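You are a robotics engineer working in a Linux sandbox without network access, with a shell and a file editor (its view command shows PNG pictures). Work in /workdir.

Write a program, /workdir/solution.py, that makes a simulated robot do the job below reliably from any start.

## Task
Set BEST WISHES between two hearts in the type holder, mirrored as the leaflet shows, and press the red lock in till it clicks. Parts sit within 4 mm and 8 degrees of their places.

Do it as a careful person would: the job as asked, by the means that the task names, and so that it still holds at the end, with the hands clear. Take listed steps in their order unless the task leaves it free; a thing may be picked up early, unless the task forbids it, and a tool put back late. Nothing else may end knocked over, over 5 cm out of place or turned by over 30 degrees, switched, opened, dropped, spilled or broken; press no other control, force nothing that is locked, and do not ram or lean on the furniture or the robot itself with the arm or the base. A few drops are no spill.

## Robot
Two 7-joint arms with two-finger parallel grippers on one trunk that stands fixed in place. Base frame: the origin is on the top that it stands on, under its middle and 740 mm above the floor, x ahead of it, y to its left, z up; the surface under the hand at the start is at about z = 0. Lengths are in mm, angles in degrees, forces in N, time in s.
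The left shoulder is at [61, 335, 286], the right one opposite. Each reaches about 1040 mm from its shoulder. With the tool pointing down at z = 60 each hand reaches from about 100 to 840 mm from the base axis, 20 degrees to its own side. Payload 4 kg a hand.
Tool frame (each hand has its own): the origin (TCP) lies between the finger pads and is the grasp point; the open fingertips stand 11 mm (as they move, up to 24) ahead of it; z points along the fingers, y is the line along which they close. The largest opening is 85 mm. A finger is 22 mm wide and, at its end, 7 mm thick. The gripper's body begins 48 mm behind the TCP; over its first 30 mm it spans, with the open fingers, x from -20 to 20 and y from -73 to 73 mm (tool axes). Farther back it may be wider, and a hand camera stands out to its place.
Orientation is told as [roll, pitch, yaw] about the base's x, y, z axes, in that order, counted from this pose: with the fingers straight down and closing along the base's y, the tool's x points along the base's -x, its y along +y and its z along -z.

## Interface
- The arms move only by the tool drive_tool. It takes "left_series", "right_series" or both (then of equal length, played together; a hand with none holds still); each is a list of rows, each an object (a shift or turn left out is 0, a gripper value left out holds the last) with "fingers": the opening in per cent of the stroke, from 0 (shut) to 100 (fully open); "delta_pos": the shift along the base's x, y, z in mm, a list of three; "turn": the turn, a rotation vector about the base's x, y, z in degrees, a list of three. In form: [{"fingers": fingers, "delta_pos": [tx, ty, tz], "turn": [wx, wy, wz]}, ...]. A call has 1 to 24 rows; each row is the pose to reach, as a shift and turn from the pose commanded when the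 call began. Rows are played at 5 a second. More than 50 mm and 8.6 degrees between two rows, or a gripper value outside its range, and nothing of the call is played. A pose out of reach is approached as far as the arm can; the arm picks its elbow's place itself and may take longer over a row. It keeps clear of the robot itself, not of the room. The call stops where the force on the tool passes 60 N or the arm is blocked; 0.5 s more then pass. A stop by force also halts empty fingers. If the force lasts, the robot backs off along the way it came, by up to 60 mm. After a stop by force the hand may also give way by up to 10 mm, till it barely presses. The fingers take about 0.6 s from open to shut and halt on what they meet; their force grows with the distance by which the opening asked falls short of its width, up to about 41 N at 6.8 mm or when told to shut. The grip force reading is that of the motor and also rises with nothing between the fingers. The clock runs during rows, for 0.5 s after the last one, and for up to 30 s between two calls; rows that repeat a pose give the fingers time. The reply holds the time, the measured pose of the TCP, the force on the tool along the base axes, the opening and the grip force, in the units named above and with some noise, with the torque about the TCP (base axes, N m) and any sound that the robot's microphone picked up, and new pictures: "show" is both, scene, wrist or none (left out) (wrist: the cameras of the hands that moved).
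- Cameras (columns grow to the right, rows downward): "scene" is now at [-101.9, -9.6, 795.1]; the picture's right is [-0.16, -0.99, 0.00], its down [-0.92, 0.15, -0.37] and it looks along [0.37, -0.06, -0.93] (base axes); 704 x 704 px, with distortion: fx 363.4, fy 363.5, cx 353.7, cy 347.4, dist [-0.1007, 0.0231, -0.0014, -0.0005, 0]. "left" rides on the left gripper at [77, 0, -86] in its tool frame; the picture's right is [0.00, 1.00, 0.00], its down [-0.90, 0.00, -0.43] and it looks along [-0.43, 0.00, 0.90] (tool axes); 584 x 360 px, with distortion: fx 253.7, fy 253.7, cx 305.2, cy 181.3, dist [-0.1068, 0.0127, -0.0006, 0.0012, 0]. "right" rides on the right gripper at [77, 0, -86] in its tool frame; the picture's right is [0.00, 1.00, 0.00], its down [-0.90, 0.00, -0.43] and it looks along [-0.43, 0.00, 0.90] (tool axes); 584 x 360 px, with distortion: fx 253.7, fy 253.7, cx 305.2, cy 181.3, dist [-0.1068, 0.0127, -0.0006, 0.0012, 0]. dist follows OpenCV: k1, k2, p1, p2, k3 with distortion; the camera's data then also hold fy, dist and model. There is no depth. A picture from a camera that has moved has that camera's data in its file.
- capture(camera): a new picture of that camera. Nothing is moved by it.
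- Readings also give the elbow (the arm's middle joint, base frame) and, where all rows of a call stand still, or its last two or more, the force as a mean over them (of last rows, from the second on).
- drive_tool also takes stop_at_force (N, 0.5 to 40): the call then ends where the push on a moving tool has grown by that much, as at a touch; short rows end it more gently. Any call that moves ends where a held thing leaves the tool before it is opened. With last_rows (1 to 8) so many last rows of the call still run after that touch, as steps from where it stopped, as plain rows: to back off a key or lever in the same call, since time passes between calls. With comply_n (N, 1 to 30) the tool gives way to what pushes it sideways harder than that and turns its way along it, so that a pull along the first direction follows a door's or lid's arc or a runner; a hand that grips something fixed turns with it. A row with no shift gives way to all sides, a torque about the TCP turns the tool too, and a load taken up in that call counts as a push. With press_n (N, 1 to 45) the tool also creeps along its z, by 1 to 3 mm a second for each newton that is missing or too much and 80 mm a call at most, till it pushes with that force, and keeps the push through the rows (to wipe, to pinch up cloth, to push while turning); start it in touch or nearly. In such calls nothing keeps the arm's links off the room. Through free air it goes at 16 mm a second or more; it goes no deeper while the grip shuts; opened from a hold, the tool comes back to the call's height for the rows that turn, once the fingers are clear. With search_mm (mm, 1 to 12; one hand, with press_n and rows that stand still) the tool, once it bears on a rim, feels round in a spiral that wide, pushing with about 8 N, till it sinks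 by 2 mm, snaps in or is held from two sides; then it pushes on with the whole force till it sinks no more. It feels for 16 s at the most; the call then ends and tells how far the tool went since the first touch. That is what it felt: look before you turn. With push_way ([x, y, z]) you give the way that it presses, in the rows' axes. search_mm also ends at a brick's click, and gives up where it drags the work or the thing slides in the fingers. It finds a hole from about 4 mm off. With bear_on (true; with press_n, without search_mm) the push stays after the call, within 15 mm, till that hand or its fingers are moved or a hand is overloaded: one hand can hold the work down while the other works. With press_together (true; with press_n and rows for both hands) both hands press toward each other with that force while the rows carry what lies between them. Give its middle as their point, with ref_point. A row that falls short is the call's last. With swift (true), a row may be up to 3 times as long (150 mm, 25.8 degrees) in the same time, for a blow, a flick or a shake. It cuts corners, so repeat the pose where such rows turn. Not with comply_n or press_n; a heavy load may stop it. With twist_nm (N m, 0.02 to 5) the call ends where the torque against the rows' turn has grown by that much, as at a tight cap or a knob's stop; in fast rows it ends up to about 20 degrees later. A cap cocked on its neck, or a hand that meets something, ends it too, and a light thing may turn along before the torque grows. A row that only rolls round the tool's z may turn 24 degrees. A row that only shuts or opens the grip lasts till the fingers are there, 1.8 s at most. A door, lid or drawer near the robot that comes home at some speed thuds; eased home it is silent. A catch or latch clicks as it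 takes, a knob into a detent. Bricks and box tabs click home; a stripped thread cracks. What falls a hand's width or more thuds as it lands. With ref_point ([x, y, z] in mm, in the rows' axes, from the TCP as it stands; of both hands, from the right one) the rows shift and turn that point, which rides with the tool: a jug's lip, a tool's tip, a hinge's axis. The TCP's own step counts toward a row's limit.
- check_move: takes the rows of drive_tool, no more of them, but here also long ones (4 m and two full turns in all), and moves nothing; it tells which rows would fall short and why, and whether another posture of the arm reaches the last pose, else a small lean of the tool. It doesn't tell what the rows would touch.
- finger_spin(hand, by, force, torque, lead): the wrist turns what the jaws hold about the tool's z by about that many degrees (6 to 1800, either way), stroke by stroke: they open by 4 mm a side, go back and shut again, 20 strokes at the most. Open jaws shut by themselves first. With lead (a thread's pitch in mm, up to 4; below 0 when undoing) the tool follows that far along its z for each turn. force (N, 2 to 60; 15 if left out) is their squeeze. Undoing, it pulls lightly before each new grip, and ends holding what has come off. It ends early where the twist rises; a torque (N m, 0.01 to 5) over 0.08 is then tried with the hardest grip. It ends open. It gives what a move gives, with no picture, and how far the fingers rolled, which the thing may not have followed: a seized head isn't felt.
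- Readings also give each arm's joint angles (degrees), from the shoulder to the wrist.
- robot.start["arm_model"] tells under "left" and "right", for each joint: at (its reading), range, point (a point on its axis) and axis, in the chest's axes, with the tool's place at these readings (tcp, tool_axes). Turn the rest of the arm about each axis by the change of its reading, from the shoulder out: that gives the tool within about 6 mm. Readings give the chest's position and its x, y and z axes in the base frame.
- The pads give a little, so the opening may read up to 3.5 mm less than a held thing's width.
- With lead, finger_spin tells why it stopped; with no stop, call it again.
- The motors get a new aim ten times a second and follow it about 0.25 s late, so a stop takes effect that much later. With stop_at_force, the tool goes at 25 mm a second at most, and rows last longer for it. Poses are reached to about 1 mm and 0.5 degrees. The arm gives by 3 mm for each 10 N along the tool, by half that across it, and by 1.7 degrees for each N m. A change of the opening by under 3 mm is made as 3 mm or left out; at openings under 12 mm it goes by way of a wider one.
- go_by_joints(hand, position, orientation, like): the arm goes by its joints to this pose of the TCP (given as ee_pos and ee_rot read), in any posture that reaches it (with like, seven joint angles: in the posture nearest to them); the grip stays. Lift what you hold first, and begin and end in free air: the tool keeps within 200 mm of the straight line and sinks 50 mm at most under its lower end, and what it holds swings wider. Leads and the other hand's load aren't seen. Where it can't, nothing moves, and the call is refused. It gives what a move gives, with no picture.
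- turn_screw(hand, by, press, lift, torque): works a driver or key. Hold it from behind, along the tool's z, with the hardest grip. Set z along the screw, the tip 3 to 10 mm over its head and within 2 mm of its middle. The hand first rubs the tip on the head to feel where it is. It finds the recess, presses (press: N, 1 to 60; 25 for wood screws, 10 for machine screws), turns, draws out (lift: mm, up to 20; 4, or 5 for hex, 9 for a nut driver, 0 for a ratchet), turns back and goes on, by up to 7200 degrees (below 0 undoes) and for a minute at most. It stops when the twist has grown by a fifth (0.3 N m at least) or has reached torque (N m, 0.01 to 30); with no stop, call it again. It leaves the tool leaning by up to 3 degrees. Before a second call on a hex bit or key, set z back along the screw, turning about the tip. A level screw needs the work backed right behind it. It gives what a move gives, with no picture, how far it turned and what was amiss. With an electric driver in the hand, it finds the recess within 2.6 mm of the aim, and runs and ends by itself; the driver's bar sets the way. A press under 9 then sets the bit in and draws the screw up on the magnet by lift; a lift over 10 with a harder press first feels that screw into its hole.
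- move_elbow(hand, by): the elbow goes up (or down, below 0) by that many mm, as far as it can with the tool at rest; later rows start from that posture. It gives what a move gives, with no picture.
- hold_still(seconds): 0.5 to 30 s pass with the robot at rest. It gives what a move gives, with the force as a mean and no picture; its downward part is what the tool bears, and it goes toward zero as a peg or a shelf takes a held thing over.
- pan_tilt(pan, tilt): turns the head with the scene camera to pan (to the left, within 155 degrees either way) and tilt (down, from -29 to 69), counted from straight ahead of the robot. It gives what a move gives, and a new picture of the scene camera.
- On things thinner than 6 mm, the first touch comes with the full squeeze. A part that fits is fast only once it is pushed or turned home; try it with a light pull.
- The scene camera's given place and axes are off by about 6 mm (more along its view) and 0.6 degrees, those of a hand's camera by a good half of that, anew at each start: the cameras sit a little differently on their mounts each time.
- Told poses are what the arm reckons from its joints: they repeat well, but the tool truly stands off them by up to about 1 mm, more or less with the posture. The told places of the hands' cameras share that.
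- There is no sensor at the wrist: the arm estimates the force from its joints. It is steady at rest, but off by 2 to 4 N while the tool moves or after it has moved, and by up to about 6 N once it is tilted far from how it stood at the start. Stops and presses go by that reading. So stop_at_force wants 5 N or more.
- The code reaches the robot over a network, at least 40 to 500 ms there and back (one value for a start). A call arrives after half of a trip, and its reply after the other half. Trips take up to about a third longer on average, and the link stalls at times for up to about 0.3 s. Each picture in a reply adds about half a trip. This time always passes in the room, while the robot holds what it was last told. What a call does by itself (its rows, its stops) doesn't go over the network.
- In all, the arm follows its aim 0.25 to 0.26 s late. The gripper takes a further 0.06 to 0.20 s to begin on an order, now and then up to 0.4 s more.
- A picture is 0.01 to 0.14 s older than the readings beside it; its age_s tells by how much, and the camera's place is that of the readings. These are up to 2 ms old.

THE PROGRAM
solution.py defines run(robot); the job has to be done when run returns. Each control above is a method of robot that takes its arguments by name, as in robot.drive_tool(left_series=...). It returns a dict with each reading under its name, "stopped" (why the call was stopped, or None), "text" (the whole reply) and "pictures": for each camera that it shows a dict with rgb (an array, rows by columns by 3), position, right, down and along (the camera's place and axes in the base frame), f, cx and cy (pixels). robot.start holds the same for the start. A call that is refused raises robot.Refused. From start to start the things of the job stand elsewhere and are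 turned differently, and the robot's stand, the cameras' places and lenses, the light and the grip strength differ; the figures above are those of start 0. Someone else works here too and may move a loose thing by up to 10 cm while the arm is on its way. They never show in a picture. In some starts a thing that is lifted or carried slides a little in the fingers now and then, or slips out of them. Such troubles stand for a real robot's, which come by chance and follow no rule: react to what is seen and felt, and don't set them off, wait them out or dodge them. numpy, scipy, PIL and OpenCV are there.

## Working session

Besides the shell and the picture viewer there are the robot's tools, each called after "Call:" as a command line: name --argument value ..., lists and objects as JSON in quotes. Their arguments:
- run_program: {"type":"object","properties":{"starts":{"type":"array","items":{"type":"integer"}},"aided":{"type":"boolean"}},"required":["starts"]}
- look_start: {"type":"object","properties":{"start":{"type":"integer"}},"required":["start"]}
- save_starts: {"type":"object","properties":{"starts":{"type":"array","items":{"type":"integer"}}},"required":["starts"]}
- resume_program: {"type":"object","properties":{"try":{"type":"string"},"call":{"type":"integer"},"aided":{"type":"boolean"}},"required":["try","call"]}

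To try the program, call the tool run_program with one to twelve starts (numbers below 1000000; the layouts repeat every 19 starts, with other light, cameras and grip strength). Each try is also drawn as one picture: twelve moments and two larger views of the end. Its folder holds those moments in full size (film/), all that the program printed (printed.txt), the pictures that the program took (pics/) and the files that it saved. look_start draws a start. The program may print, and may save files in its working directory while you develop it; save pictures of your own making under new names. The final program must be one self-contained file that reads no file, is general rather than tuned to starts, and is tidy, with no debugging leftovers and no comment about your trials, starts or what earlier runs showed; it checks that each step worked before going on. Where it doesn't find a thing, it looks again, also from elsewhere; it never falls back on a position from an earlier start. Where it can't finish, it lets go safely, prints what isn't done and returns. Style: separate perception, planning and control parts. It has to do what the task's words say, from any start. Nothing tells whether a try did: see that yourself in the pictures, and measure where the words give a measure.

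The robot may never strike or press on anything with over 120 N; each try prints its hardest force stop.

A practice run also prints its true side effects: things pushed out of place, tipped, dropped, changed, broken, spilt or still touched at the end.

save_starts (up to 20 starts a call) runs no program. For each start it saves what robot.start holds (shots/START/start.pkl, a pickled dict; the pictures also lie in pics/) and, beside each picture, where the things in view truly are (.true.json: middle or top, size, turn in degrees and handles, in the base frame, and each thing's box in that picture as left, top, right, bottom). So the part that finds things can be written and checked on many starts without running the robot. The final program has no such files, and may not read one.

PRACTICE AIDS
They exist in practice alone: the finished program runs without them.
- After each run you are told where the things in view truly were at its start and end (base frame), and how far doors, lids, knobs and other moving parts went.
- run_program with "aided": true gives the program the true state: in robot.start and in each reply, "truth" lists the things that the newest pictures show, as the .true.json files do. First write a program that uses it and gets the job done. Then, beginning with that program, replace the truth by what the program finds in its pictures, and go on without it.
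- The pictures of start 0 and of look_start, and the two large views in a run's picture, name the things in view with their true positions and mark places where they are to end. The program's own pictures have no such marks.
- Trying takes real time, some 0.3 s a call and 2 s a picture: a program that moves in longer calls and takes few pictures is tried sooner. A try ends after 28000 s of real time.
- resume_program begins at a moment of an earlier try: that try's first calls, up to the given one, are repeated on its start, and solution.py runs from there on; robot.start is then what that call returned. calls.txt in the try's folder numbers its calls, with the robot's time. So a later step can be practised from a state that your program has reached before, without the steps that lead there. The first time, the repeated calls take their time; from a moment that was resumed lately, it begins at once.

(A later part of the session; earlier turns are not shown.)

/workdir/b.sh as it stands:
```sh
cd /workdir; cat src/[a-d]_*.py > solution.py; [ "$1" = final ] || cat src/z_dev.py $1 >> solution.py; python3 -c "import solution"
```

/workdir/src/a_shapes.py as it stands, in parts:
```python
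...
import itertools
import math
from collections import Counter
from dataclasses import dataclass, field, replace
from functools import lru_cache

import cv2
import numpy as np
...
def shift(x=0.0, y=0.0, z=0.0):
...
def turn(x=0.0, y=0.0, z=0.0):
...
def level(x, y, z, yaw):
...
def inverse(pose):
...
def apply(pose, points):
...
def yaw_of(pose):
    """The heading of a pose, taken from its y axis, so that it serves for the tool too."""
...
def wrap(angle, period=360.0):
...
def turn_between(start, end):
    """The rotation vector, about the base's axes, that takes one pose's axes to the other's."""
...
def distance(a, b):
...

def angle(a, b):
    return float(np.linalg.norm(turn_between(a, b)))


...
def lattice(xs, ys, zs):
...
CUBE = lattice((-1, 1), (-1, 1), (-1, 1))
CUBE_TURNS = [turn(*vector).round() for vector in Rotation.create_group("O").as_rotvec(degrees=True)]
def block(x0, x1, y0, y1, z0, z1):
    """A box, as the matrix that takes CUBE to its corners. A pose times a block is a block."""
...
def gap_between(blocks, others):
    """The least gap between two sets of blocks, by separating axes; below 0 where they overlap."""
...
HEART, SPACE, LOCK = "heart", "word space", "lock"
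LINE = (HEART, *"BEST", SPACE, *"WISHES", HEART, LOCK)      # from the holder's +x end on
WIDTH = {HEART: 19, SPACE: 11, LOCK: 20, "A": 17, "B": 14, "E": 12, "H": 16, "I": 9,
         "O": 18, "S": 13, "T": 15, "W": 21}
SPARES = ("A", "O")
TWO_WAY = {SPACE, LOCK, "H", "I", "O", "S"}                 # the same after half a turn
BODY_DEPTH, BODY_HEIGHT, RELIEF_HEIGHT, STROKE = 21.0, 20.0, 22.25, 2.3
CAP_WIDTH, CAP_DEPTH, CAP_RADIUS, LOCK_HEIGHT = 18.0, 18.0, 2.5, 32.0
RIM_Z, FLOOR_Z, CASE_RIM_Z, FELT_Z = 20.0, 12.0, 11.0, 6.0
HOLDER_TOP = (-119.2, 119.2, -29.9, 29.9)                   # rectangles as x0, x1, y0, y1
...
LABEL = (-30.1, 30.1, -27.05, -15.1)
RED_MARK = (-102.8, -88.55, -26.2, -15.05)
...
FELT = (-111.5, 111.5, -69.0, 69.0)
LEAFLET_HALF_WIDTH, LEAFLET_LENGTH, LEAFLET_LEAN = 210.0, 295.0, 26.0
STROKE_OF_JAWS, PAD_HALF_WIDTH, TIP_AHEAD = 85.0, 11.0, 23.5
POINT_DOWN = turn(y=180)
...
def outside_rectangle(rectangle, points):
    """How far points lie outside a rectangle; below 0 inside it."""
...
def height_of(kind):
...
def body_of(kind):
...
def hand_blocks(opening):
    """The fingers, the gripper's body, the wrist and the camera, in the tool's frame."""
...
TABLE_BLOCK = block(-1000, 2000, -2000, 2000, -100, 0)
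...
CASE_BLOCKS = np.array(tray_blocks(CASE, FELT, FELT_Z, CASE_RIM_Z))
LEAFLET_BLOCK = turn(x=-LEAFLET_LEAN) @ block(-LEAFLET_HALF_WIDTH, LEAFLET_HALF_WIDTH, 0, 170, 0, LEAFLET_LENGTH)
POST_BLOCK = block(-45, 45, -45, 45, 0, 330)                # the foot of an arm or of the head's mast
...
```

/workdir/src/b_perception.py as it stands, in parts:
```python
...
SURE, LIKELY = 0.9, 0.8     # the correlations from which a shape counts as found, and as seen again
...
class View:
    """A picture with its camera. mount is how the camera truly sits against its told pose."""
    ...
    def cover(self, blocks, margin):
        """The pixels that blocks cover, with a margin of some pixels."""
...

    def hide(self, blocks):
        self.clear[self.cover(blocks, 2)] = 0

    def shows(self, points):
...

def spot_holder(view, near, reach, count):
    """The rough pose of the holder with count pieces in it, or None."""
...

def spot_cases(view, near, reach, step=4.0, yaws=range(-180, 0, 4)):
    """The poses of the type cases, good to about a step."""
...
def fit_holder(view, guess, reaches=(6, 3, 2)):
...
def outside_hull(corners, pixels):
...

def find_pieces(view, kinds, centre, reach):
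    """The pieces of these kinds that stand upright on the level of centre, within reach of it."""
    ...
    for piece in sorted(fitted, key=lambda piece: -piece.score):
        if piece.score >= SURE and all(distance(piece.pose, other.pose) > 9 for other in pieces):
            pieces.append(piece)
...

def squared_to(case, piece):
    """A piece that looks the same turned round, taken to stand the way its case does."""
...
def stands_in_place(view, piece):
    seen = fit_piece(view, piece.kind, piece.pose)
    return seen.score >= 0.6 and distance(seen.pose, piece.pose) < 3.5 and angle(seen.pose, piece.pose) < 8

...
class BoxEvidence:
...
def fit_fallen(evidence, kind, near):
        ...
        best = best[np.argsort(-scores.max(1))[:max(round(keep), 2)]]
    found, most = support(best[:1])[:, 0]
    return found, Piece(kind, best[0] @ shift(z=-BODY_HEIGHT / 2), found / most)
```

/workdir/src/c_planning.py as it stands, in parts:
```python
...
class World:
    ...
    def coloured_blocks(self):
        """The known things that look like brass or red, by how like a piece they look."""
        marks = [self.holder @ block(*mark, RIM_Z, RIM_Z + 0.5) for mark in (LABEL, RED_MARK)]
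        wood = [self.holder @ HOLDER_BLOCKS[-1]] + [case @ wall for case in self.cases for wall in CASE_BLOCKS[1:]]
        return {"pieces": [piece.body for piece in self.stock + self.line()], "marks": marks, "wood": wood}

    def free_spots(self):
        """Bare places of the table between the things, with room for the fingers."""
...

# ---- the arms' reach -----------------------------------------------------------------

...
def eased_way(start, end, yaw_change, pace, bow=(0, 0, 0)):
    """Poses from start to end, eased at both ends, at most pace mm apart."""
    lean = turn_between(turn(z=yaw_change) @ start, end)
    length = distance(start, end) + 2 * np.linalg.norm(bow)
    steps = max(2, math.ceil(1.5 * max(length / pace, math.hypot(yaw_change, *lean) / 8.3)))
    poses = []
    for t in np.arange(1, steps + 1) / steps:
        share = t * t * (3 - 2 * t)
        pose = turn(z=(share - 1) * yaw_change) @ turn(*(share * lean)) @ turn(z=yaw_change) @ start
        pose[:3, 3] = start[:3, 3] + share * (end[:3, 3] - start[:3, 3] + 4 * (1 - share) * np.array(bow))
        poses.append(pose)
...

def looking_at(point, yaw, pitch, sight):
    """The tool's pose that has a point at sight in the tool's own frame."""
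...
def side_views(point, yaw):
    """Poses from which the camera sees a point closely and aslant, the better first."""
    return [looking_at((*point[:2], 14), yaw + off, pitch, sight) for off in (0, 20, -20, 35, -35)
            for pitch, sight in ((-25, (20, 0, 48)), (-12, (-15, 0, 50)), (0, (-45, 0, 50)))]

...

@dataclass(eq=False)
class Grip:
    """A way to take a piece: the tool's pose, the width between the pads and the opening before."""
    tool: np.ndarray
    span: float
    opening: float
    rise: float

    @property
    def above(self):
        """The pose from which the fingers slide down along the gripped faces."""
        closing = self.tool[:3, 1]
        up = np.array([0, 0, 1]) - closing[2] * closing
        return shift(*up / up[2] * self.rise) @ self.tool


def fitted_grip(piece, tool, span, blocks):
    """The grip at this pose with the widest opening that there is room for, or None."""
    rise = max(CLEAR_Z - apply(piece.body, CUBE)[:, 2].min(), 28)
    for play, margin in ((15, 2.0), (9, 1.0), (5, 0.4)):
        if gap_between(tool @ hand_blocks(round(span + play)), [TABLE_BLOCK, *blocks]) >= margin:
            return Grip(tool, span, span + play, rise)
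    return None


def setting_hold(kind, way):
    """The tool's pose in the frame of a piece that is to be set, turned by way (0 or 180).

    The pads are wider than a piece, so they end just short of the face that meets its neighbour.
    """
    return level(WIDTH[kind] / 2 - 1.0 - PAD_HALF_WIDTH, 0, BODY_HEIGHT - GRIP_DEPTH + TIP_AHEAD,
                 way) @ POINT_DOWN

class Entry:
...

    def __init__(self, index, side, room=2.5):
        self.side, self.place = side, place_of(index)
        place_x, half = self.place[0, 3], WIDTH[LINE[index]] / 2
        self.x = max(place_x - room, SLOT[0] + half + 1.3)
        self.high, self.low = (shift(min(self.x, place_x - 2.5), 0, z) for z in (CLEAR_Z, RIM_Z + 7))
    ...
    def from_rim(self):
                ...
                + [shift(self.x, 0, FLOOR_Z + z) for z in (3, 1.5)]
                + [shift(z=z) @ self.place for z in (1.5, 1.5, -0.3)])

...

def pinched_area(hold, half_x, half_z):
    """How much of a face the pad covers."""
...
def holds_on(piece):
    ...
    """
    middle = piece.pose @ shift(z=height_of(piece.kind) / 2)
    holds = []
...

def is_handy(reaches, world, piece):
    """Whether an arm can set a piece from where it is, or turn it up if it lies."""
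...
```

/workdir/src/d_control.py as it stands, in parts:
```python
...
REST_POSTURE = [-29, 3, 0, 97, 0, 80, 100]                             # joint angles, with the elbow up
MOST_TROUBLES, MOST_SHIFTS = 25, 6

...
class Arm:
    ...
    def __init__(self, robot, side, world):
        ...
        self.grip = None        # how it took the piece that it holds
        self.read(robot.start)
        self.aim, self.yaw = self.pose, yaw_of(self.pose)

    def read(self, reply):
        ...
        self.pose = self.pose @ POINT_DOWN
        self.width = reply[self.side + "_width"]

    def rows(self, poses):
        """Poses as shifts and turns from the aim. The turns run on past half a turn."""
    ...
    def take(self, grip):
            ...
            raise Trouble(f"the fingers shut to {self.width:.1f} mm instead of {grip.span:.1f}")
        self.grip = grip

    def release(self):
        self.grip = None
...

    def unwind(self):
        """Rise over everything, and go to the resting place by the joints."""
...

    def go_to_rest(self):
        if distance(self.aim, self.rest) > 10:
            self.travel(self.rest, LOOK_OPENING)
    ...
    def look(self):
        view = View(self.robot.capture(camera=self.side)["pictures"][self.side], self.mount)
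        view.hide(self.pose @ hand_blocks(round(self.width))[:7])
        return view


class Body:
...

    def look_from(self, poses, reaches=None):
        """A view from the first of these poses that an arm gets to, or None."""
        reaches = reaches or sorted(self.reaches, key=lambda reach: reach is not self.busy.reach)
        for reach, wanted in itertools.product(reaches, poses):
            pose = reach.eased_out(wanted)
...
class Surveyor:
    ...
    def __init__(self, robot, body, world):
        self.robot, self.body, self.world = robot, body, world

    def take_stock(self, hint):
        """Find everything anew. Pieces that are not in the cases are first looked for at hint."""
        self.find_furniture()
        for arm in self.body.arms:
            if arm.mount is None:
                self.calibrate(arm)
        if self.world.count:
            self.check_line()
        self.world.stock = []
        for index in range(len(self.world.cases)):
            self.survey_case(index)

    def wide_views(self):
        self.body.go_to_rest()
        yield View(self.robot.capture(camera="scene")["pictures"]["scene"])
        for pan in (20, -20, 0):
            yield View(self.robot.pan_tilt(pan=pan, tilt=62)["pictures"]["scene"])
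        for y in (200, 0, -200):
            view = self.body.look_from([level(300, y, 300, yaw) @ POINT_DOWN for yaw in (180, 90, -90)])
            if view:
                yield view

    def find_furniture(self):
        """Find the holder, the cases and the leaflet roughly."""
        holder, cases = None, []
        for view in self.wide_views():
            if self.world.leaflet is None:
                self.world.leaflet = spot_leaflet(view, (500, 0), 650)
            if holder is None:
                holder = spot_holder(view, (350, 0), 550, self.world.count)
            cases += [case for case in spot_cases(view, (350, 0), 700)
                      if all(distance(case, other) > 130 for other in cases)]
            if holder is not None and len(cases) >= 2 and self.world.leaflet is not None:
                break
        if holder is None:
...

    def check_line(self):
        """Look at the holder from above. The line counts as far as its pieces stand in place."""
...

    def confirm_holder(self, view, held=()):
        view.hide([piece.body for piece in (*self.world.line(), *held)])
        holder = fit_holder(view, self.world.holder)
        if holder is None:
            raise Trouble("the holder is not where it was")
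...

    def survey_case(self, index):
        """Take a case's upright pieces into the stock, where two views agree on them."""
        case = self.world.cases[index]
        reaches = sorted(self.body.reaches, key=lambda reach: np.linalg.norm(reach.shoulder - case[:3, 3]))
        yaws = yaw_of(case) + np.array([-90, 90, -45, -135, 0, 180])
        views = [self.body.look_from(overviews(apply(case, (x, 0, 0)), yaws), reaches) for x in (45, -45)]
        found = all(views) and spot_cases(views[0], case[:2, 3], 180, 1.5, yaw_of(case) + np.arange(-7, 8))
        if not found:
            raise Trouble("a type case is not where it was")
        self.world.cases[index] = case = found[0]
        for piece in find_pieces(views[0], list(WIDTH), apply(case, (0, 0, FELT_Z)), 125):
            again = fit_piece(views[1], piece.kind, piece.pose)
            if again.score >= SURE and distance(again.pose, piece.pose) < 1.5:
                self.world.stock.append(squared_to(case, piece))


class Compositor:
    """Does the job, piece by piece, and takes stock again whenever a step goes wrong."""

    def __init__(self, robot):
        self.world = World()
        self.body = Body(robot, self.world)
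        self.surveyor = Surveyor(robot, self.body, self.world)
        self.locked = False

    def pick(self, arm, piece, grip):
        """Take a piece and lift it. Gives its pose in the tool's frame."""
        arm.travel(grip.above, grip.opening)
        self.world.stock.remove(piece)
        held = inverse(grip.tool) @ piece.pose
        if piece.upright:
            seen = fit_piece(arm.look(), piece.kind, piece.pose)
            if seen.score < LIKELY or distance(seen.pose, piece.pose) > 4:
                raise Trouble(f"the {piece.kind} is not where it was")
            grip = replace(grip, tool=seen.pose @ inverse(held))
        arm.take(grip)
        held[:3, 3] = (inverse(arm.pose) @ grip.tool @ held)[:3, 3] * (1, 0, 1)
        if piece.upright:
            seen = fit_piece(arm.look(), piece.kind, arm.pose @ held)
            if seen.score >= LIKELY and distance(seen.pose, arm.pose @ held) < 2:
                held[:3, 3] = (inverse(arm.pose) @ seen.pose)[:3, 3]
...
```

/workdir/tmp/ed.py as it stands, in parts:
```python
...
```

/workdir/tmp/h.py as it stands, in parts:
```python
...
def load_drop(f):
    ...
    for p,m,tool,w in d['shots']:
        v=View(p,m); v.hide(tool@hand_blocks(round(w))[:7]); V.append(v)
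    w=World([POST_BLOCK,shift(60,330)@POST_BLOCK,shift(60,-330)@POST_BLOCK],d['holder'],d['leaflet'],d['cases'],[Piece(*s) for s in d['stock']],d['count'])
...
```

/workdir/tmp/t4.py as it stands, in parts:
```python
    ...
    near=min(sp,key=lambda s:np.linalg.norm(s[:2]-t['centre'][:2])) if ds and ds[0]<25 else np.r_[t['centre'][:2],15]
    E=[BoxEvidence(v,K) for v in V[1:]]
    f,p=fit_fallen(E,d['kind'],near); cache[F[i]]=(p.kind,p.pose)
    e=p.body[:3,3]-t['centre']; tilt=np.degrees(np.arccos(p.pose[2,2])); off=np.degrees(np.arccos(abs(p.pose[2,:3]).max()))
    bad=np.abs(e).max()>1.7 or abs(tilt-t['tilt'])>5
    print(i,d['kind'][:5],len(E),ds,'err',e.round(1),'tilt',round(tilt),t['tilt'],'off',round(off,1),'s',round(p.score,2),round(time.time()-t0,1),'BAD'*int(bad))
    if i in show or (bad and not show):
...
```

```bash
cd /workdir && cp -r src old/src2 && cat > tmp/e1.py <<'E'
exec(open('/workdir/tmp/ed.py').read())
sub('a',(('@dataclass(eq=False)\nclass Piece',None),'''@dataclass(eq=False)
class Piece:
    kind: str
    pose: np.ndarray
    score: float = 0.0
    read: bool = False      # whether it has been recognised by its top, standing upright

    @property
    def body(self):
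        return self.pose @ body_of(self.kind)

    @property
    def middle(self):
        return self.body[:3, 3]

    @property
    def lowest(self):
        return apply(self.body, CUBE)[:, 2].min()

    @property
    def upright(self):
        return self.pose[2, 2] > 0.999

    def look_alike(self, quarters):
        """The space or the lock, turned between sides that differ by only a millimetre."""
        centre = shift(z=BODY_HEIGHT / 2)
        turned = turn(x=90 * quarters) if self.kind == SPACE else turn(z=90 * quarters)
        return replace(self, pose=self.pose @ centre @ turned @ inverse(centre),
                       read=self.read and self.kind == LOCK)


'''),
('def angle(a, b):','''def level_distance(a, b):
    """How far apart two points are, seen from above."""
    return math.dist(a[:2], b[:2])


def angle(a, b):'''))
sub('b',('def find_pieces(view, kinds, centre, reach):','def find_pieces(view, kinds, centre, reach, least=SURE):'),
(('        if piece.score >= SURE and all','def squared_to'),'''        if piece.score >= least and all(distance(piece.pose, other.pose) > 9 for other in pieces):
            pieces.append(replace(piece, read=True))
    return pieces


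def pieces_in_both(views, kinds, centre):
    """The pieces that stand in a tray whose floor holds centre, where two views agree on them."""
    pairs = [(piece, fit_piece(views[1], piece.kind, piece.pose))
             for piece in find_pieces(views[0], kinds, centre, 125)]
    return [piece for piece, again in pairs if again.score >= SURE and distance(again.pose, piece.pose) < 1.5]


'''),
('seen.score >= 0.6 and','seen.score >= 0.72 and'),
('''def spot_holder(view, near, reach, count):''','''def spot_holder(view, near, reach, count=0):'''),
(('    found, most = support(best[:1])',None),'''    found, most = support(best[:1])[:, 0]
    return found, Piece(kind, best[0] @ shift(z=-BODY_HEIGHT / 2), found / most)


def settled(piece, supports):
    """A piece that lies nearly flat, laid flat on the block under it."""
    axis = max(piece.pose[:3, :3].T, key=lambda axis: abs(axis[2]))
    lean = np.degrees(np.cross(axis, (0, 0, np.sign(axis[2]))))
    if np.linalg.norm(lean) > 6:
        return piece
    flat = replace(piece, pose=shift(*piece.middle) @ turn(*lean) @ shift(*-piece.middle) @ piece.pose)
    steps = [apply(support, CUBE)[:, 2].max() - flat.lowest
             for support in supports if gap_between([flat.body], [support]) < 3]
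    step = min((step for step in steps if abs(step) < 3.5), key=abs, default=0)
    return replace(flat, pose=shift(z=step) @ flat.pose)


def find_fallen(views, kinds, near, known, supports):
    """The piece of one of these kinds that lies near a point, or None. The first view is from above."""
    evidence = [BoxEvidence(view, known) for view in views]
    _, piece = max((fit_fallen(evidence, kind, near) for kind in kinds), key=lambda fit: fit[0])
    if piece.score < (0.2 if piece.kind == LOCK else 0.45):
        return None
    piece = settled(piece, supports)
    if piece.kind == SPACE:
        piece = max(map(piece.look_alike, range(4)), key=lambda twin: twin.pose[2, 2])
    if not piece.upright:
        return piece
    kinds = [kind for kind in kinds if height_of(kind) == height_of(piece.kind)]
    read = [other for other in find_pieces(views[0], kinds, piece.pose[:3, 3], 6, LIKELY)
            if distance(other.pose, piece.pose) < 4]
    return read[0] if read else piece


'''))
sub('c',
(('    def free_spots(self)','# ---- the arms'),'''    def on_holder(self):
        """The loose pieces that lie on the holder or against it, the highest first."""
        room = [self.holder @ block(*HOLDER_TOP, RIM_Z - 5, 80)]
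        return sorted((piece for piece in self.stock if gap_between([piece.body], room) < 0),
                      key=lambda piece: -piece.middle[2])

    def neighbours(self, piece, within):
        """The loose pieces near a piece, the nearest first."""
        gaps = {other: gap_between([piece.body], [other.body]) for other in self.without(piece).stock}
        return sorted((other for other in gaps if gaps[other] < within), key=gaps.get)

    def is_covered(self, piece):
        return any(other.middle[2] > piece.middle[2] + 5 for other in self.neighbours(piece, 10))

    def is_in_case(self, piece):
        return any(outside_rectangle(FELT, apply(inverse(case), piece.middle)) < 0 for case in self.cases)

    def take_in(self, pieces):
        for piece in pieces:
            if self.missing()[piece.kind]:
                self.stock.append(piece)

    def work_area(self, step, margin):
        """Points of the table between the things, or within a margin around them."""
        things = [post[:2, 3] for post in self.tall_blocks()]
        things += [point[:2] for case in self.cases for point in apply(case @ CASE_BLOCKS[0], CUBE)]
        things += [self.holder[:2, 3]]
        points = lattice(range(160, 620, step), range(-520, 521, step), [0])
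        return points[outside_hull(np.array(things), points[:, :2]) < margin]

    def free_spots(self):
        """Bare places of the table between the things, with room for the fingers."""
        spots, blocks = self.work_area(20, 0), self.blocks()
        room = np.array([gap_between([shift(*spot)], blocks) for spot in spots])
        return spots[room >= min(45, np.sort(room)[-12])]


'''),
('''    """Poses from start to end, eased at both ends, at most pace mm apart."""
    lean = turn_between(turn(z=yaw_change) @ start, end)
''','''    """Poses from start to end, eased at both ends, at most pace mm apart.

    The way bows upward by as much as the fingers swing down while the tool changes its lean.
    """
    lean = turn_between(turn(z=yaw_change) @ start, end)
    bow = np.add(bow, (0, 0, 45 * (1 - math.cos(math.radians(np.linalg.norm(lean)) / 2))))
'''),('4 * (1 - share) * np.array(bow))','4 * (1 - share) * bow)'),
('looking_at((*point[:2], 14), yaw','looking_at(point, yaw'),('(-12, (-15, 0, 50))','(-12, (-15, 0, 55))'),
('max(CLEAR_Z - apply(piece.body, CUBE)[:, 2].min(), 28)','max(CLEAR_Z - piece.lowest, 28)'),
('def __init__(self, index, side, room=2.5):','def __init__(self, index, side):'),
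('max(place_x - room,','max(place_x - 5,'),
('''                + [shift(z=z) @ self.place for z in (1.5, 1.5, -0.3)])''',
'''                + [shift((self.x + self.place[0, 3]) / 2, 0, FLOOR_Z + 1.5)]
                + [shift(z=z) @ self.place for z in (1.5, 1.5, -0.3)])'''),
(('    middle = piece.pose @ shift(z=height_of','def is_handy'),'''    centre = shift(z=height_of(piece.kind) / 2)
    holds = []
    for axes in CUBE_TURNS:
        frame = piece.pose @ centre @ axes
        if frame[2, 2] < 0.57:
            continue
        half_x, half_y, half_z = np.abs(axes[:3, :3]).T @ np.diag(body_of(piece.kind))[:3]
        styles = [(False, pitch, x) for pitch in (0, 15, -15, 30, -30, 45) for x in (0, 7, -7, 13, -13)]
        styles += [(True, TIP_UP_PITCH, half_x - 2.2 - PAD_HALF_WIDTH * math.cos(math.radians(TIP_UP_PITCH)))]
        for (tips, pitch, x), over_foot in itertools.product(styles, (2.2, 6.5, 10)):
            z = over_foot - half_z + PAD_HALF_WIDTH * abs(math.sin(math.radians(pitch)))
            hold = shift(x, 0, z) @ turn(y=pitch) @ shift(z=TIP_AHEAD) @ POINT_DOWN
            rest = (shift(z=half_x) @ turn(y=90) if tips else shift(z=half_z)) @ inverse(centre @ axes)
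            area = pinched_area(hold, half_x, half_z)
            if area >= 30 and (rest[2, 2] > axes[2, 2] + 0.5) == tips:
                effort = (abs(pitch) + 3 * abs(x) + 3 * abs(over_foot - 4) + 3 * max(80 - area, 0)
                          - 60 * frame[2, 2] - 1000 * tips)
                holds.append((effort, tips, frame @ hold, 2 * half_y, turn(z=-yaw_of(rest)) @ rest))
    return [hold[1:] for hold in sorted(holds, key=lambda hold: hold[0])]


'''))
sub('d',
('MOST_TROUBLES, MOST_SHIFTS = 25, 6','''PRESS_FORCES = (15, 25, 35, 45)
MOST_IDLE_STEPS = 30                                                   # in a row that get no piece set'''),
(('    def unwind(self)','    def go_to_rest(self)'),'''    def press(self, top):
        """With shut fingers, press ever harder where the tool at top just touches, till it clicks."""
        self.travel(shift(z=15) @ top, 0)
        self.clicked = False
        self.follow(in_steps(self.aim, [shift(z=-4) @ top], 1.5), stop_at_force=6)
        for force in PRESS_FORCES:
            if not self.clicked and distance(self.pose, top) < 5:
                self.follow([self.aim] * 8, press_n=force)
        self.follow(in_steps(self.aim, [shift(z=45) @ self.aim] * 3, NEAR_PACE))
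        self.set_aim(self.pose)

    def unwind(self):
        """Rise over everything, and go to the resting place by the joints, or else as the arm stands."""
        if self.aim[2, 3] < self.rest[2, 3] - 5:
            self.move(shift(z=self.rest[2, 3] - self.aim[2, 3]) @ self.aim)
        try:
            self.read(self.robot.go_by_joints(hand=self.side, position=self.rest[:3, 3].tolist(),
                                              orientation=[0, 0, yaw_of(self.rest)], like=REST_POSTURE))
            self.aim, self.yaw = self.pose, yaw_of(self.pose)
        except self.robot.Refused:
            self.travel(self.rest, LOOK_OPENING)

'''),
('''        self.read(robot.start)
''','''        self.clicked = False    # whether something has been heard to click under it
        self.read(robot.start)
'''),
('''        self.width = reply[self.side + "_width"]
''','''        self.width = reply[self.side + "_width"]
        self.clicked |= bool(re.search(r"heard:.*(snap|click)", reply.get("text", "")))
'''),
('''        self.grip = grip

''','''        self.grip, self.clicked = grip, False

'''),
('''    def look_from(self, poses, reaches=None):
        """A view from the first of these poses that an arm gets to, or None."""
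        reaches = reaches or sorted(self.reaches, key=lambda reach: reach is not self.busy.reach)
''','''    def look_from(self, poses, reaches):
        """A view from the first of these poses that one of the arms gets to, or None."""
'''),
('''    def go_to_rest(self):
        for arm''','''    def nearest_to(self, point):
        return sorted(self.reaches, key=lambda reach: level_distance(reach.shoulder, point))

    def go_to_rest(self):
        for arm'''),
(('        self.robot, self.body, self.world = robot, body, world','    def wide_views'),'''        self.robot, self.body, self.world = robot, body, world
        self.lost = True        # whether the holder and the cases have to be looked for from afar
        self.rounds = 0

    def take_stock(self, hint):
        """Find everything anew. Pieces that are not in the cases are first looked for at hint."""
        world, former = self.world, self.world.stock
        self.rounds += 1
        if self.lost:
            self.find_furniture()
        self.lost = True
        for arm in self.body.arms:
            if arm.mount is None:
                self.calibrate(arm)
        holder_views = self.survey_holder()
        seen = [piece for index in range(len(world.cases)) for piece in self.survey_case(index)]
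        self.lost = False

        def is_among(piece, pieces):
            return any(other.kind == piece.kind and distance(other.pose, piece.pose) < 3 for other in pieces)

        world.stock = []
        world.take_in(sorted(seen, key=lambda piece: (not is_among(piece, former), -piece.score)))
        unseen = [(index, piece) for index, piece in enumerate(world.line())
                  if not any(stands_in_place(view, piece) for view in holder_views)]
        if unseen and world.missing():
            self.inspect(holder_views[0], unseen[0][1].middle + (0, 0, 15))
        self.search([hint] + [piece.middle for piece in former if not is_among(piece, seen)])
        for index, piece in unseen:
            if not world.is_covered(piece):
                world.count = index
                world.take_in(pieces_in_both(holder_views, world.missing(), apply(world.holder, (0, 0, FLOOR_Z))))
                self.search([piece.middle])
                break

'''),
('''            view = self.body.look_from([level(300, y, 300, yaw) @ POINT_DOWN for yaw in (180, 90, -90)])
''','''            view = self.body.look_from([level(300, y, 300, yaw) @ POINT_DOWN for yaw in (180, 90, -90)],
                                       self.body.nearest_to((300, y)))
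'''),
(('    def check_line(self)','    def confirm_holder'),'''    def two_views(self, tray):
        """Two views from above of the holder or a case; from the other side in every other round."""
        yaws = yaw_of(tray) + np.array([90, -90, 45, 135, -45, -135, 0, 180]) * (-1) ** self.rounds
        views = [self.body.look_from(overviews(apply(tray, (x, 0, 0)), yaws), self.body.nearest_to(tray[:3, 3]))
                 for x in (40, -40)]
        if not all(views):
            raise Trouble("no hand gets over the holder or a case")
        return views

    def survey_holder(self):
        """Find the holder exactly. Gives the views of it."""
        views = self.two_views(self.world.holder)
        guess = spot_holder(views[1], self.world.holder[:2, 3], 260, self.world.count)
        if guess is None:
            raise Trouble("the holder is not where it was")
        self.world.holder = guess
        self.confirm_holder(views[1])
        return views

'''),
('''        view.hide([piece.body for piece in (*self.world.line(), *held)])
        holder = fit_holder(view, self.world.holder)
''','''        holder = fit_holder(view.without([piece.body for piece in (*self.world.line(), *held)]), self.world.holder)
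'''),
('''        view.hide(self.pose @ hand_blocks(round(self.width))[:7])
        return view
''','''        return view.without(self.pose @ hand_blocks(round(self.width))[:7])
'''),
(('    def survey_case(self',None),'''    def survey_case(self, index):
        """Find a case exactly. Gives the pieces that stand in it."""
        case = self.world.cases[index]
        views = self.two_views(case)
        found = spot_cases(views[0], case[:2, 3], 180, 1.5, yaw_of(case) + np.arange(-7, 8))
        if not found:
            raise Trouble("a type case is not where it was")
        self.world.cases[index] = case = found[0]
        return [squared_to(case, piece) for piece in pieces_in_both(views, WIDTH, apply(case, (0, 0, FELT_Z)))]

    def search(self, places):
        """Look for the missing pieces around these places, and then all over the work area."""
        world, visited, bare = self.world, [], []
        trays = [tray[:3, 3] for tray in (*world.cases, world.holder)]
        for place in (*places, *trays, *world.work_area(130, 60)):
            if not world.missing() or any(level_distance(place, other) < 70 for other in visited):
                continue
            visited.append(place)
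            yaws = 180 + np.array([30, -30, 75, -75, 120, -120]) * (-1) ** self.rounds
            view = self.body.look_from(overviews(place, yaws), self.body.nearest_to(place))
            while view and world.missing():
                spots = [spot for spot in odd_spots(view, world.coloured_blocks())
                         if level_distance(spot, place) < 150
                         and all(level_distance(spot, other) > 15 for other in bare)]
                if not spots:
                    break
                spot = min(spots, key=lambda spot: level_distance(spot, place))
                if not self.inspect(view, spot):
                    bare.append(spot)

    def inspect(self, overview, spot):
        """Look at a spot from all sides, and take in the missing piece that lies there, if one does."""
        world, reaches = self.world, self.body.nearest_to(spot)
        slack = reaches[0].slack_yaw(shift(*spot) @ POINT_DOWN)
        views = [view for off in (-135, -45, 45, 135)
                 if (view := self.body.look_from(side_views(spot, slack + off), reaches))]
        piece = len(views) > 1 and find_fallen([overview] + views, world.missing(), spot,
                                               world.coloured_blocks(), [TABLE_BLOCK, *world.blocks()])
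        world.take_in([piece] if piece else [])
        return bool(piece)


class Compositor:
    """Does the job, piece by piece, and takes stock again whenever a step goes wrong."""

    def __init__(self, robot):
        self.robot, self.world = robot, World()
        self.body = Body(robot, self.world)
        self.surveyor = Surveyor(robot, self.body, self.world)
        self.hint = np.array([350, 0, 0])   # where to look first while the stock is out of date, else None
        self.homes = {}                     # where the spare letters stood at first
        self.failed = []                    # the poses of the tool at which it failed to take a piece
        self.deep_enough = BODY_DEPTH - 0.5     # the opening that tells a piece's depth from its height
        self.locked = self.checked = False

    # ---- taking and moving a piece ---------------------------------------------------

    def is_promising(self, grip):
        return sum(distance(grip.tool, tool) < 3 and angle(grip.tool, tool) < 8 for tool in self.failed) < 2

    def is_misjudged(self, piece, span, width):
        """Whether the fingers tell that the space or the lock lies a quarter turn from how it seemed."""
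        if piece.kind not in (SPACE, LOCK) or round(span) not in (BODY_HEIGHT, BODY_DEPTH):
            return False
        self.deep_enough = np.clip(self.deep_enough, width - 0.85, width + 0.85)
        return (width > self.deep_enough) != (round(span) == BODY_DEPTH)

    def pick(self, arm, piece, grip):
        """Take a piece and lift it. Gives its pose in the tool's frame, or None if it lay otherwise."""
        arm.travel(grip.above, grip.opening)
        self.failed.append(grip.tool)
        if piece.read:
            seen = fit_piece(arm.look(), piece.kind, piece.pose)
            if seen.score < LIKELY or distance(seen.pose, piece.pose) > 4:
                raise Trouble(f"the {piece.kind} is not where it was")
            grip = replace(grip, tool=seen.pose @ inverse(piece.pose) @ grip.tool)
            piece.pose = seen.pose
        arm.take(grip)
        self.failed.pop()
        self.world.stock.remove(piece)
        if self.is_misjudged(piece, grip.span, arm.width):
            self.world.stock.append(piece.look_alike(1))
            arm.release()
            return None
        held = inverse(grip.tool) @ shift(*grip.tool[:3, 3] - arm.pose[:3, 3]) @ piece.pose
        held = shift(y=-Piece(piece.kind, held).middle[1]) @ held
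        if piece.read:
            seen = fit_piece(arm.look(), piece.kind, arm.pose @ held)
            if seen.score >= LIKELY and distance(seen.pose, arm.pose @ held) < 2:
                held[:3, 3] = (inverse(arm.pose) @ seen.pose)[:3, 3]
        arm.move(grip.above)
        return held

    def insert(self, arm, kind, held, entry):
        """Carry a piece to the holder and set it at the end of the line."""
        def tool_for(pose):
            return self.world.holder @ pose @ inverse(held)

        def confirm_holder():
            self.surveyor.confirm_holder(arm.look(), [Piece(kind, arm.pose @ held)])

        arm.travel(tool_for(entry.high))
        confirm_holder()
        if distance(arm.aim, tool_for(entry.high)) > 1:
            arm.move(tool_for(entry.high))
        if not arm.feel_to(tool_for(entry.low), 9):
            raise Trouble(f"the {kind} met something over its place")
        confirm_holder()
        arm.follow([tool_for(pose) for pose in entry.to_rim()], stop_at_force=7)
        slid = arm.pose[2, 3] - tool_for(entry.on_rim)[2, 3]
        if not -2.5 < slid < 7:
            raise Trouble(f"the {kind} did not find the slot's rim")
        held = shift(z=slid) @ held
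        arm.follow([tool_for(pose) for pose in entry.from_rim()], stop_at_force=14)
        if distance(arm.pose, tool_for(entry.place)) > 2.5:
            raise Trouble(f"the {kind} did not go down to its place")
        self.world.count += 1
        arm.release()
        self.locked = kind == LOCK and arm.clicked
        view = arm.look()
        if not all(stands_in_place(view, piece) for piece in self.world.line()[-1:]):
            raise Trouble(f"the {kind} is not seen in its place")

    def try_to_set(self, piece):
        """Take a piece straight to its place. Tells whether there was a way to do so."""
        if not piece.read or self.world.without(piece).on_holder():
            return False
        for _, reach, grip, side in ways_to_set(self.body.reaches, self.world, piece):
            entry, hold = Entry(self.world.count, side), inverse(piece.pose) @ grip.tool
            ends = [self.world.holder @ pose @ hold for pose in (entry.on_rim, entry.place)]
            if self.is_promising(grip) and (arm := self.body.use(reach)).can_travel(grip.tool, *ends):
                held = self.pick(arm, piece, grip)
                if held is not None:
                    self.insert(arm, piece.kind, held, entry)
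                return True
        return False

    def try_to_shift(self, piece, home=None):
        """Take a piece to its home or a handier spot. Tells whether there was a way to do so."""
        for reach, grip, goal in itertools.islice(ways_to_shift(self.body.reaches, self.world, piece, home), 40):
            end = goal @ inverse(piece.pose) @ grip.tool
            if self.is_promising(grip) and (arm := self.body.use(reach)).can_travel(grip.tool, end):
                held = self.pick(arm, piece, grip)
                if held is not None:
                    arm.put_down(goal @ inverse(held))
                    self.hint = goal[:3, 3]
                return True
        return False

    def make_handy(self, pieces):
        """Shift one of these pieces, or else a neighbour that is in the fingers' way."""
        neighbours = [other for piece in pieces for other in self.world.neighbours(piece, 30)]
        if not any(self.try_to_shift(piece) for piece in sorted(pieces + neighbours, key=self.world.is_covered)):
            raise Trouble(f"no hand gets at the {pieces[0].kind}")

    # ---- the steps of the job --------------------------------------------------------

    def take_stock(self):
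        self.body.busy.let_go()
        self.surveyor.take_stock(self.hint)
        self.hint = None
        for piece in self.world.stock:
            if piece.kind in SPARES and piece.read:
                self.homes.setdefault(piece.kind, piece.pose)

    def set_next(self):
        kind, strays = LINE[self.world.count], self.world.on_holder()
        pieces = [piece for piece in self.world.stock if piece.kind == kind]
        if not pieces and not strays:
            raise Trouble(f"no {kind} is to be seen")
        if not any(self.try_to_set(piece) for piece in pieces):
            self.make_handy(strays or pieces)

    def check_line(self):
        views = self.surveyor.survey_holder()
        for piece in self.world.line():
            if not any(stands_in_place(view, piece) for view in views):
                raise Trouble(f"the {piece.kind} is not seen in its place")

    def press_lock(self):
        self.check_line()
        for reach, top in ways_to_press(self.body.reaches, self.world.line()[-1]):
            if (arm := self.body.use(reach)).can_travel(top):
                arm.press(top)
                self.locked = arm.clicked
                break
        if not self.locked:
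            raise Trouble("the lock did not click")

    def check_result(self):
        self.check_line()
        self.checked = True

    def upset_spares(self):
        """The spare letters that have been knocked over, turned, or taken out of their case."""
        def is_upset(piece):
            turned = wrap(yaw_of(piece.pose) - yaw_of(self.homes[piece.kind]), 180 if piece.kind in TWO_WAY else 360)
            return not piece.read or abs(turned) > 22 or not self.world.is_in_case(piece)

        return [piece for piece in self.world.stock if piece.kind in self.homes and is_upset(piece)]

    def put_spare_back(self):
        piece = self.upset_spares()[0]
        home = self.homes[piece.kind]
        if not (piece.read and self.try_to_shift(piece, squared_to(piece.pose, Piece(piece.kind, home)).pose)):
            self.make_handy([piece])

    def open_steps(self):
        """What is still to be done, in its order, each with the step that works toward it."""
        steps = [(self.world.count < len(LINE), self.set_next, "setting " + ", ".join(LINE[self.world.count:])),
                 (not self.locked, self.press_lock, "pressing the lock home"),
                 (self.upset_spares(), self.put_spare_back, "putting a spare letter back"),
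                 (not self.checked, self.check_result, "checking the finished line")]
        return [(step, words) for is_open, step, words in steps if is_open]

    def attempt(self, step):
        try:
            step()
        except (Trouble, self.robot.Refused) as trouble:
            print(f"Looking again: {trouble}")
            self.hint = self.body.busy.pose[:3, 3] if self.hint is None else self.hint

    def work(self):
        for arm in self.body.arms:
            self.attempt(arm.unwind)
        most_set = idle_steps = 0
        while self.open_steps() and idle_steps < MOST_IDLE_STEPS:
            self.attempt(self.open_steps()[0][0] if self.hint is None else self.take_stock)
            idle_steps = 0 if self.world.count > most_set else idle_steps + 1
            most_set = max(most_set, self.world.count)

    def finish(self):
        """Get the hands empty and clear, and tell how the job stands."""
        for arm in self.body.arms:
            for step in (arm.let_go, arm.go_to_rest):
                with suppress(Trouble, self.robot.Refused):
                    step()
        undone = [words for _, words in self.open_steps()]
        print("Not done: " + "; ".join(undone) + "." if undone else "The line is set and the lock has clicked.")


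def run(robot):
    compositor = Compositor(robot)
    try:
        compositor.work()
    finally:
        compositor.finish()
'''))
sub('a',('import math\nfrom collections import Counter\n','import math\nimport re\nfrom collections import Counter\nfrom contextlib import suppress\nfrom copy import copy\n'))
sub('b',('''    def hide(self, blocks):
        self.clear[self.cover(blocks, 2)] = 0
''','''    def without(self, blocks):
        """This view, with what the blocks hide marked as not to be used."""
        view = copy(self)
        view.clear = self.clear * ~self.cover(blocks, 2)
        return view
'''))
sub('c',('def pinched_area','''def ways_to_press(reaches, lock):
    """(reach, pose of the tool) for each way to set the shut fingers on the lock, the easiest first."""
    tops = [lock.pose @ level(0, 0, LOCK_HEIGHT + TIP_AHEAD, yaw) @ POINT_DOWN for yaw in (0, 90, 180, 270)]
    return sorted(itertools.product(reaches, tops), key=lambda way: way[0].strain(way[1]))


def pinched_area'''),
('''for mark in (LABEL, RED_MARK)]
''','''for mark in (LABEL, RED_MARK)]
        marks += [] if self.leaflet is None else [self.leaflet @ LEAFLET_SHEET]
'''))
sub('a',('LEAFLET_BLOCK = turn(x=-LEAFLET_LEAN) @ block(-LEAFLET_HALF_WIDTH, LEAFLET_HALF_WIDTH, 0, 170, 0, LEAFLET_LENGTH)',
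'''LEAFLET_SHEET, LEAFLET_BLOCK = (                            # without and with the room of its stand
    turn(x=-LEAFLET_LEAN) @ block(-LEAFLET_HALF_WIDTH, LEAFLET_HALF_WIDTH, 0, depth, 0, LEAFLET_LENGTH)
    for depth in (2, 170))'''))
sub('/workdir/tmp/h.py',("v=View(p,m); v.hide(tool@hand_blocks(round(w))[:7]); V.append(v)","V.append(View(p,m).without(tool@hand_blocks(round(w))[:7]))"))
sub('/workdir/tmp/t4.py',('''    E=[BoxEvidence(v,K) for v in V[1:]]
    f,p=fit_fallen(E,d['kind'],near); cache''','''    E=V; p=find_fallen(V,[d['kind']],near,K,[TABLE_BLOCK,*w.blocks()])
    if p is None: print(i,d['kind'],'NONE'); continue
    cache'''),("round(p.score,2),","round(p.score,2),p.read,t['foot_top_z'],"))
E
python3 tmp/e1.py && sh b.sh && python3 tmp/t4.py ""
```

```text
0 lock 5 [5] err [-0.5 -0.6  0. ] tilt 0 0 off 0.0 s 0.98 True [6.0, 38.0] 2.0 
1 I 5 [1] err [-0.6 -0.8 -0.9] tilt 0 0 off 0.0 s 0.96 True [6.0, 29.0] 1.0 
2 heart 5 [1] err [ 0.6 -0.1 -0.5] tilt 90 90 off 0.0 s 0.89 False [0.0, 21.0] 1.1 
3 E 5 [10] err [-0.3 -0.3 -1. ] tilt 90 90 off 0.0 s 0.62 False [21.0, 33.0] 1.3 
4 S 5 [0] err [ 0.1  0.4 -0.5] tilt 90 90 off 0.0 s 0.74 False [6.0, 27.0] 1.2 
5 word  5 [1] err [-0.5 -0.7 -0.5] tilt 90 90 off 0.0 s 0.99 False [6.0, 17.0] 1.2 
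6 E 5 [1] err [ 0.1 -0.1 -0.9] tilt 0 0 off 0.0 s 0.96 True [6.0, 29.0] 1.3 
7 S 5 [1] err [-0.1 -0.9 -0.9] tilt 0 0 off 0.0 s 0.97 True [6.0, 29.0] 1.3 
8 T 5 [1] err [-0.6 -0.9 -0.5] tilt 90 90 off 0.0 s 0.96 False [6.0, 21.0] 1.2 
9 S 5 [1] err [ 0.5  0.1 -0.5] tilt 90 90 off 0.0 s 0.83 False [0.0, 13.0] 1.2 
10 word  5 [2] err [-0.2 -0.4 -0.5] tilt 90 90 off 0.0 s 0.86 False [6.0, 17.0] 1.3 
11 S 5 [2] err [-0.4 -0.9 -0.5] tilt 90 90 off 0.0 s 0.9 False [0.0, 13.0] 1.2 
12 T 3 [1] err [ 0.5 -0.5 -0.5] tilt 90 90 off 0.0 s 0.88 False [6.0, 21.0] 0.8 
13 S 5 [2] err [-0.1 -0.9 -0.9] tilt 0 0 off 0.0 s 0.98 True [6.0, 29.0] 1.3 
14 heart 5 [0] err [ 0.5  0.3 -0.5] tilt 90 90 off 0.0 s 0.86 False [0.0, 21.0] 1.2 
15 S 5 [1] err [-0.3 -1.1 -0.9] tilt 0 0 off 0.0 s 0.97 True [6.0, 29.0] 1.4 
16 A 5 [2] err [-0.5 -0.3 -0.9] tilt 0 0 off 0.0 s 0.97 True [6.0, 29.0] 1.3 
17 lock 5 [13] err [ 0.2 -0.4  0. ] tilt 90 90 off 0.0 s 0.59 False [6.0, 26.0] 2.5 
18 E 5 [2] err [-0.1 -0.2  0.2] tilt 17 16 off 16.7 s 0.78 False [6.0, 34.0] 1.2 
19 H 5 [2] err [ 0.2 -0.2  0. ] tilt 90 90 off 0.0 s 0.75 False [0.0, 16.0] 1.3 
20 lock 5 [4] err [-1.7 -0.3  0. ] tilt 0 0 off 0.0 s 0.96 True [6.0, 38.0] 2.5 BAD
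21 I 5 [1] err [-0.  -1.6 -0.5] tilt 90 90 off 0.0 s 0.68 False [6.0, 15.0] 1.3 
22 O 5 [1] err [-0.2 -0.7 -0.9] tilt 0 0 off 0.0 s 0.98 True [6.0, 29.0] 1.6 
23 E 5 [2] err [-0.6  0.4  0. ] tilt 90 90 off 0.0 s 0.88 False [0.0, 12.0] 1.3 
24 E 5 [2, 62] err [-0.6 -0.  -0.9] tilt 0 0 off 0.0 s 0.96 True [6.0, 29.0] 1.3 
25 T 5 [2] err [-1.   0.2 -0.5] tilt 90 90 off 0.0 s 0.77 False [12.0, 33.0] 1.4 
26 heart 5 [5, 10, 101] err [-0.3  1.  -0.9] tilt 0 0 off 0.0 s 0.99 True [6.0, 29.0] 1.5 
27 S 5 [3, 71] err [ 0.6  1.4 -0.5] tilt 90 90 off 0.0 s 0.7 False [6.0, 27.0] 1.2 
28 S 5 [1] err [-0.5 -0.5 -0.9] tilt 0 0 off 0.0 s 0.98 True [6.0, 29.0] 1.3 
29 S 5 [1] err [-0.4 -0.4 -0.5] tilt 90 90 off 0.0 s 0.82 False [6.0, 19.0] 1.2 
```

```bash
cd /workdir && ls runs/010_start10 runs/012_start8; cat runs/010_start10/printed.txt | tail -5; for f in runs/010_start10/*.txt runs/010_start10/*.json; do echo $f; wc $f; done; grep ^truth runs/010_start10/log.txt; head -c 600 runs/010_start10/calls.txt; du -sh runs; df -h /workdir | tail -1
```

```text
runs/010_start10:
calls.txt
film
film.png
log.txt
pics
printed.txt
solution.py

runs/012_start8:
calls.txt
film
film.png
log.txt
pics
printed.txt
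solution.py
[14 t=584] Looking again: the right hand did not get where it was sent.
[14 t=586] Looking again: the right hand did not get where it was sent.
[14 t=587] Looking again: the right hand did not get where it was sent.
[14 t=635] Looking again: the type holder is nowhere to be seen.
[14 t=683] Looking again: the type holder is nowhere to be seen.
runs/010_start10/calls.txt
 346 1384 7507 runs/010_start10/calls.txt
runs/010_start10/log.txt
  400  8070 45793 runs/010_start10/log.txt
runs/010_start10/printed.txt
  5  66 346 runs/010_start10/printed.txt
runs/010_start10/*.json
truth type holder [-0. 38. 11. -0.] 0 [0.0, 21.0]
truth heart type [-73.67   0.89  24.    -0.  ] 0 [12.0, 35.0]
truth letter b type [79.43  0.15 24.   -0.  ] 0 [12.0, 35.0]
truth letter e type [-44.83   0.54  24.    -0.  ] 0 [12.0, 35.0]
truth letter s type [53.35 -0.09 24.   -0.  ] 0 [12.0, 35.0]
truth letter t type [40.31 -0.21 24.   -0.  ] 0 [12.0, 35.0]
truth word space [27.28 -0.33 22.   -0.  ] 0 [12.0, 32.0]
truth letter w type [10.63 -0.41 24.   -0.  ] 0 [12.0, 35.0]
truth letter i type [-5.17  0.06 24.   -1.  ] 0 [12.0, 35.0]
truth letter s type [-15.99   0.19  24.    -1.  ] 0 [12.0, 35.0]
truth letter h type [-30.41   0.37  24.    -1.  ] 0 [12.0, 35.0]
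truth letter e type [66.39  0.03 24.   -0.  ] 0 [12.0, 35.0]
truth letter s type [-57.03   0.96  24.    -1.  ] 0 [12.0, 35.0]
truth heart type [96.07  0.23 24.   -0.  ] 0 [12.0, 35.0]
truth spring lock [-95.3    1.15  28.    -0.  ] 0 [12.0, 44.0]
truth letter a type [  82.27 -224.55   18.    145.  ] 0 [6.0, 29.0]
1 4.6 s drive_tool
2 5.5 s drive_tool
3 10.1 s drive_tool
4 11.1 s drive_tool
5 11.2 s capture
6 17.7 s check_move
7 22.2 s drive_tool
8 23.6 s drive_tool
9 23.7 s capture
10 23.8 s check_move
11 27.1 s drive_tool
12 27.2 s capture
13 27.3 s check_move
14 31.7 s drive_tool
15 31.8 s capture
16 31.9 s check_move
17 36.2 s drive_tool
18 36.3 s capture
19 42.0 s drive_tool
20 43.5 s drive_tool
21 43.6 s check_move
22 48.2 s drive_tool
23 49.1 s drive_tool
24 49.2 s capture
25 49.3 s check_move
26 52.7 s drive_tool
27 52.8 s capture
28 52.9 s check_move
29 57.5 s drive_tool
30 60.3 s drive_tool
31544M	runs
/dev/vda        252G  2.0G   80G   3% /wc: 'runs/010_start10/*.json': No such file or directory
```

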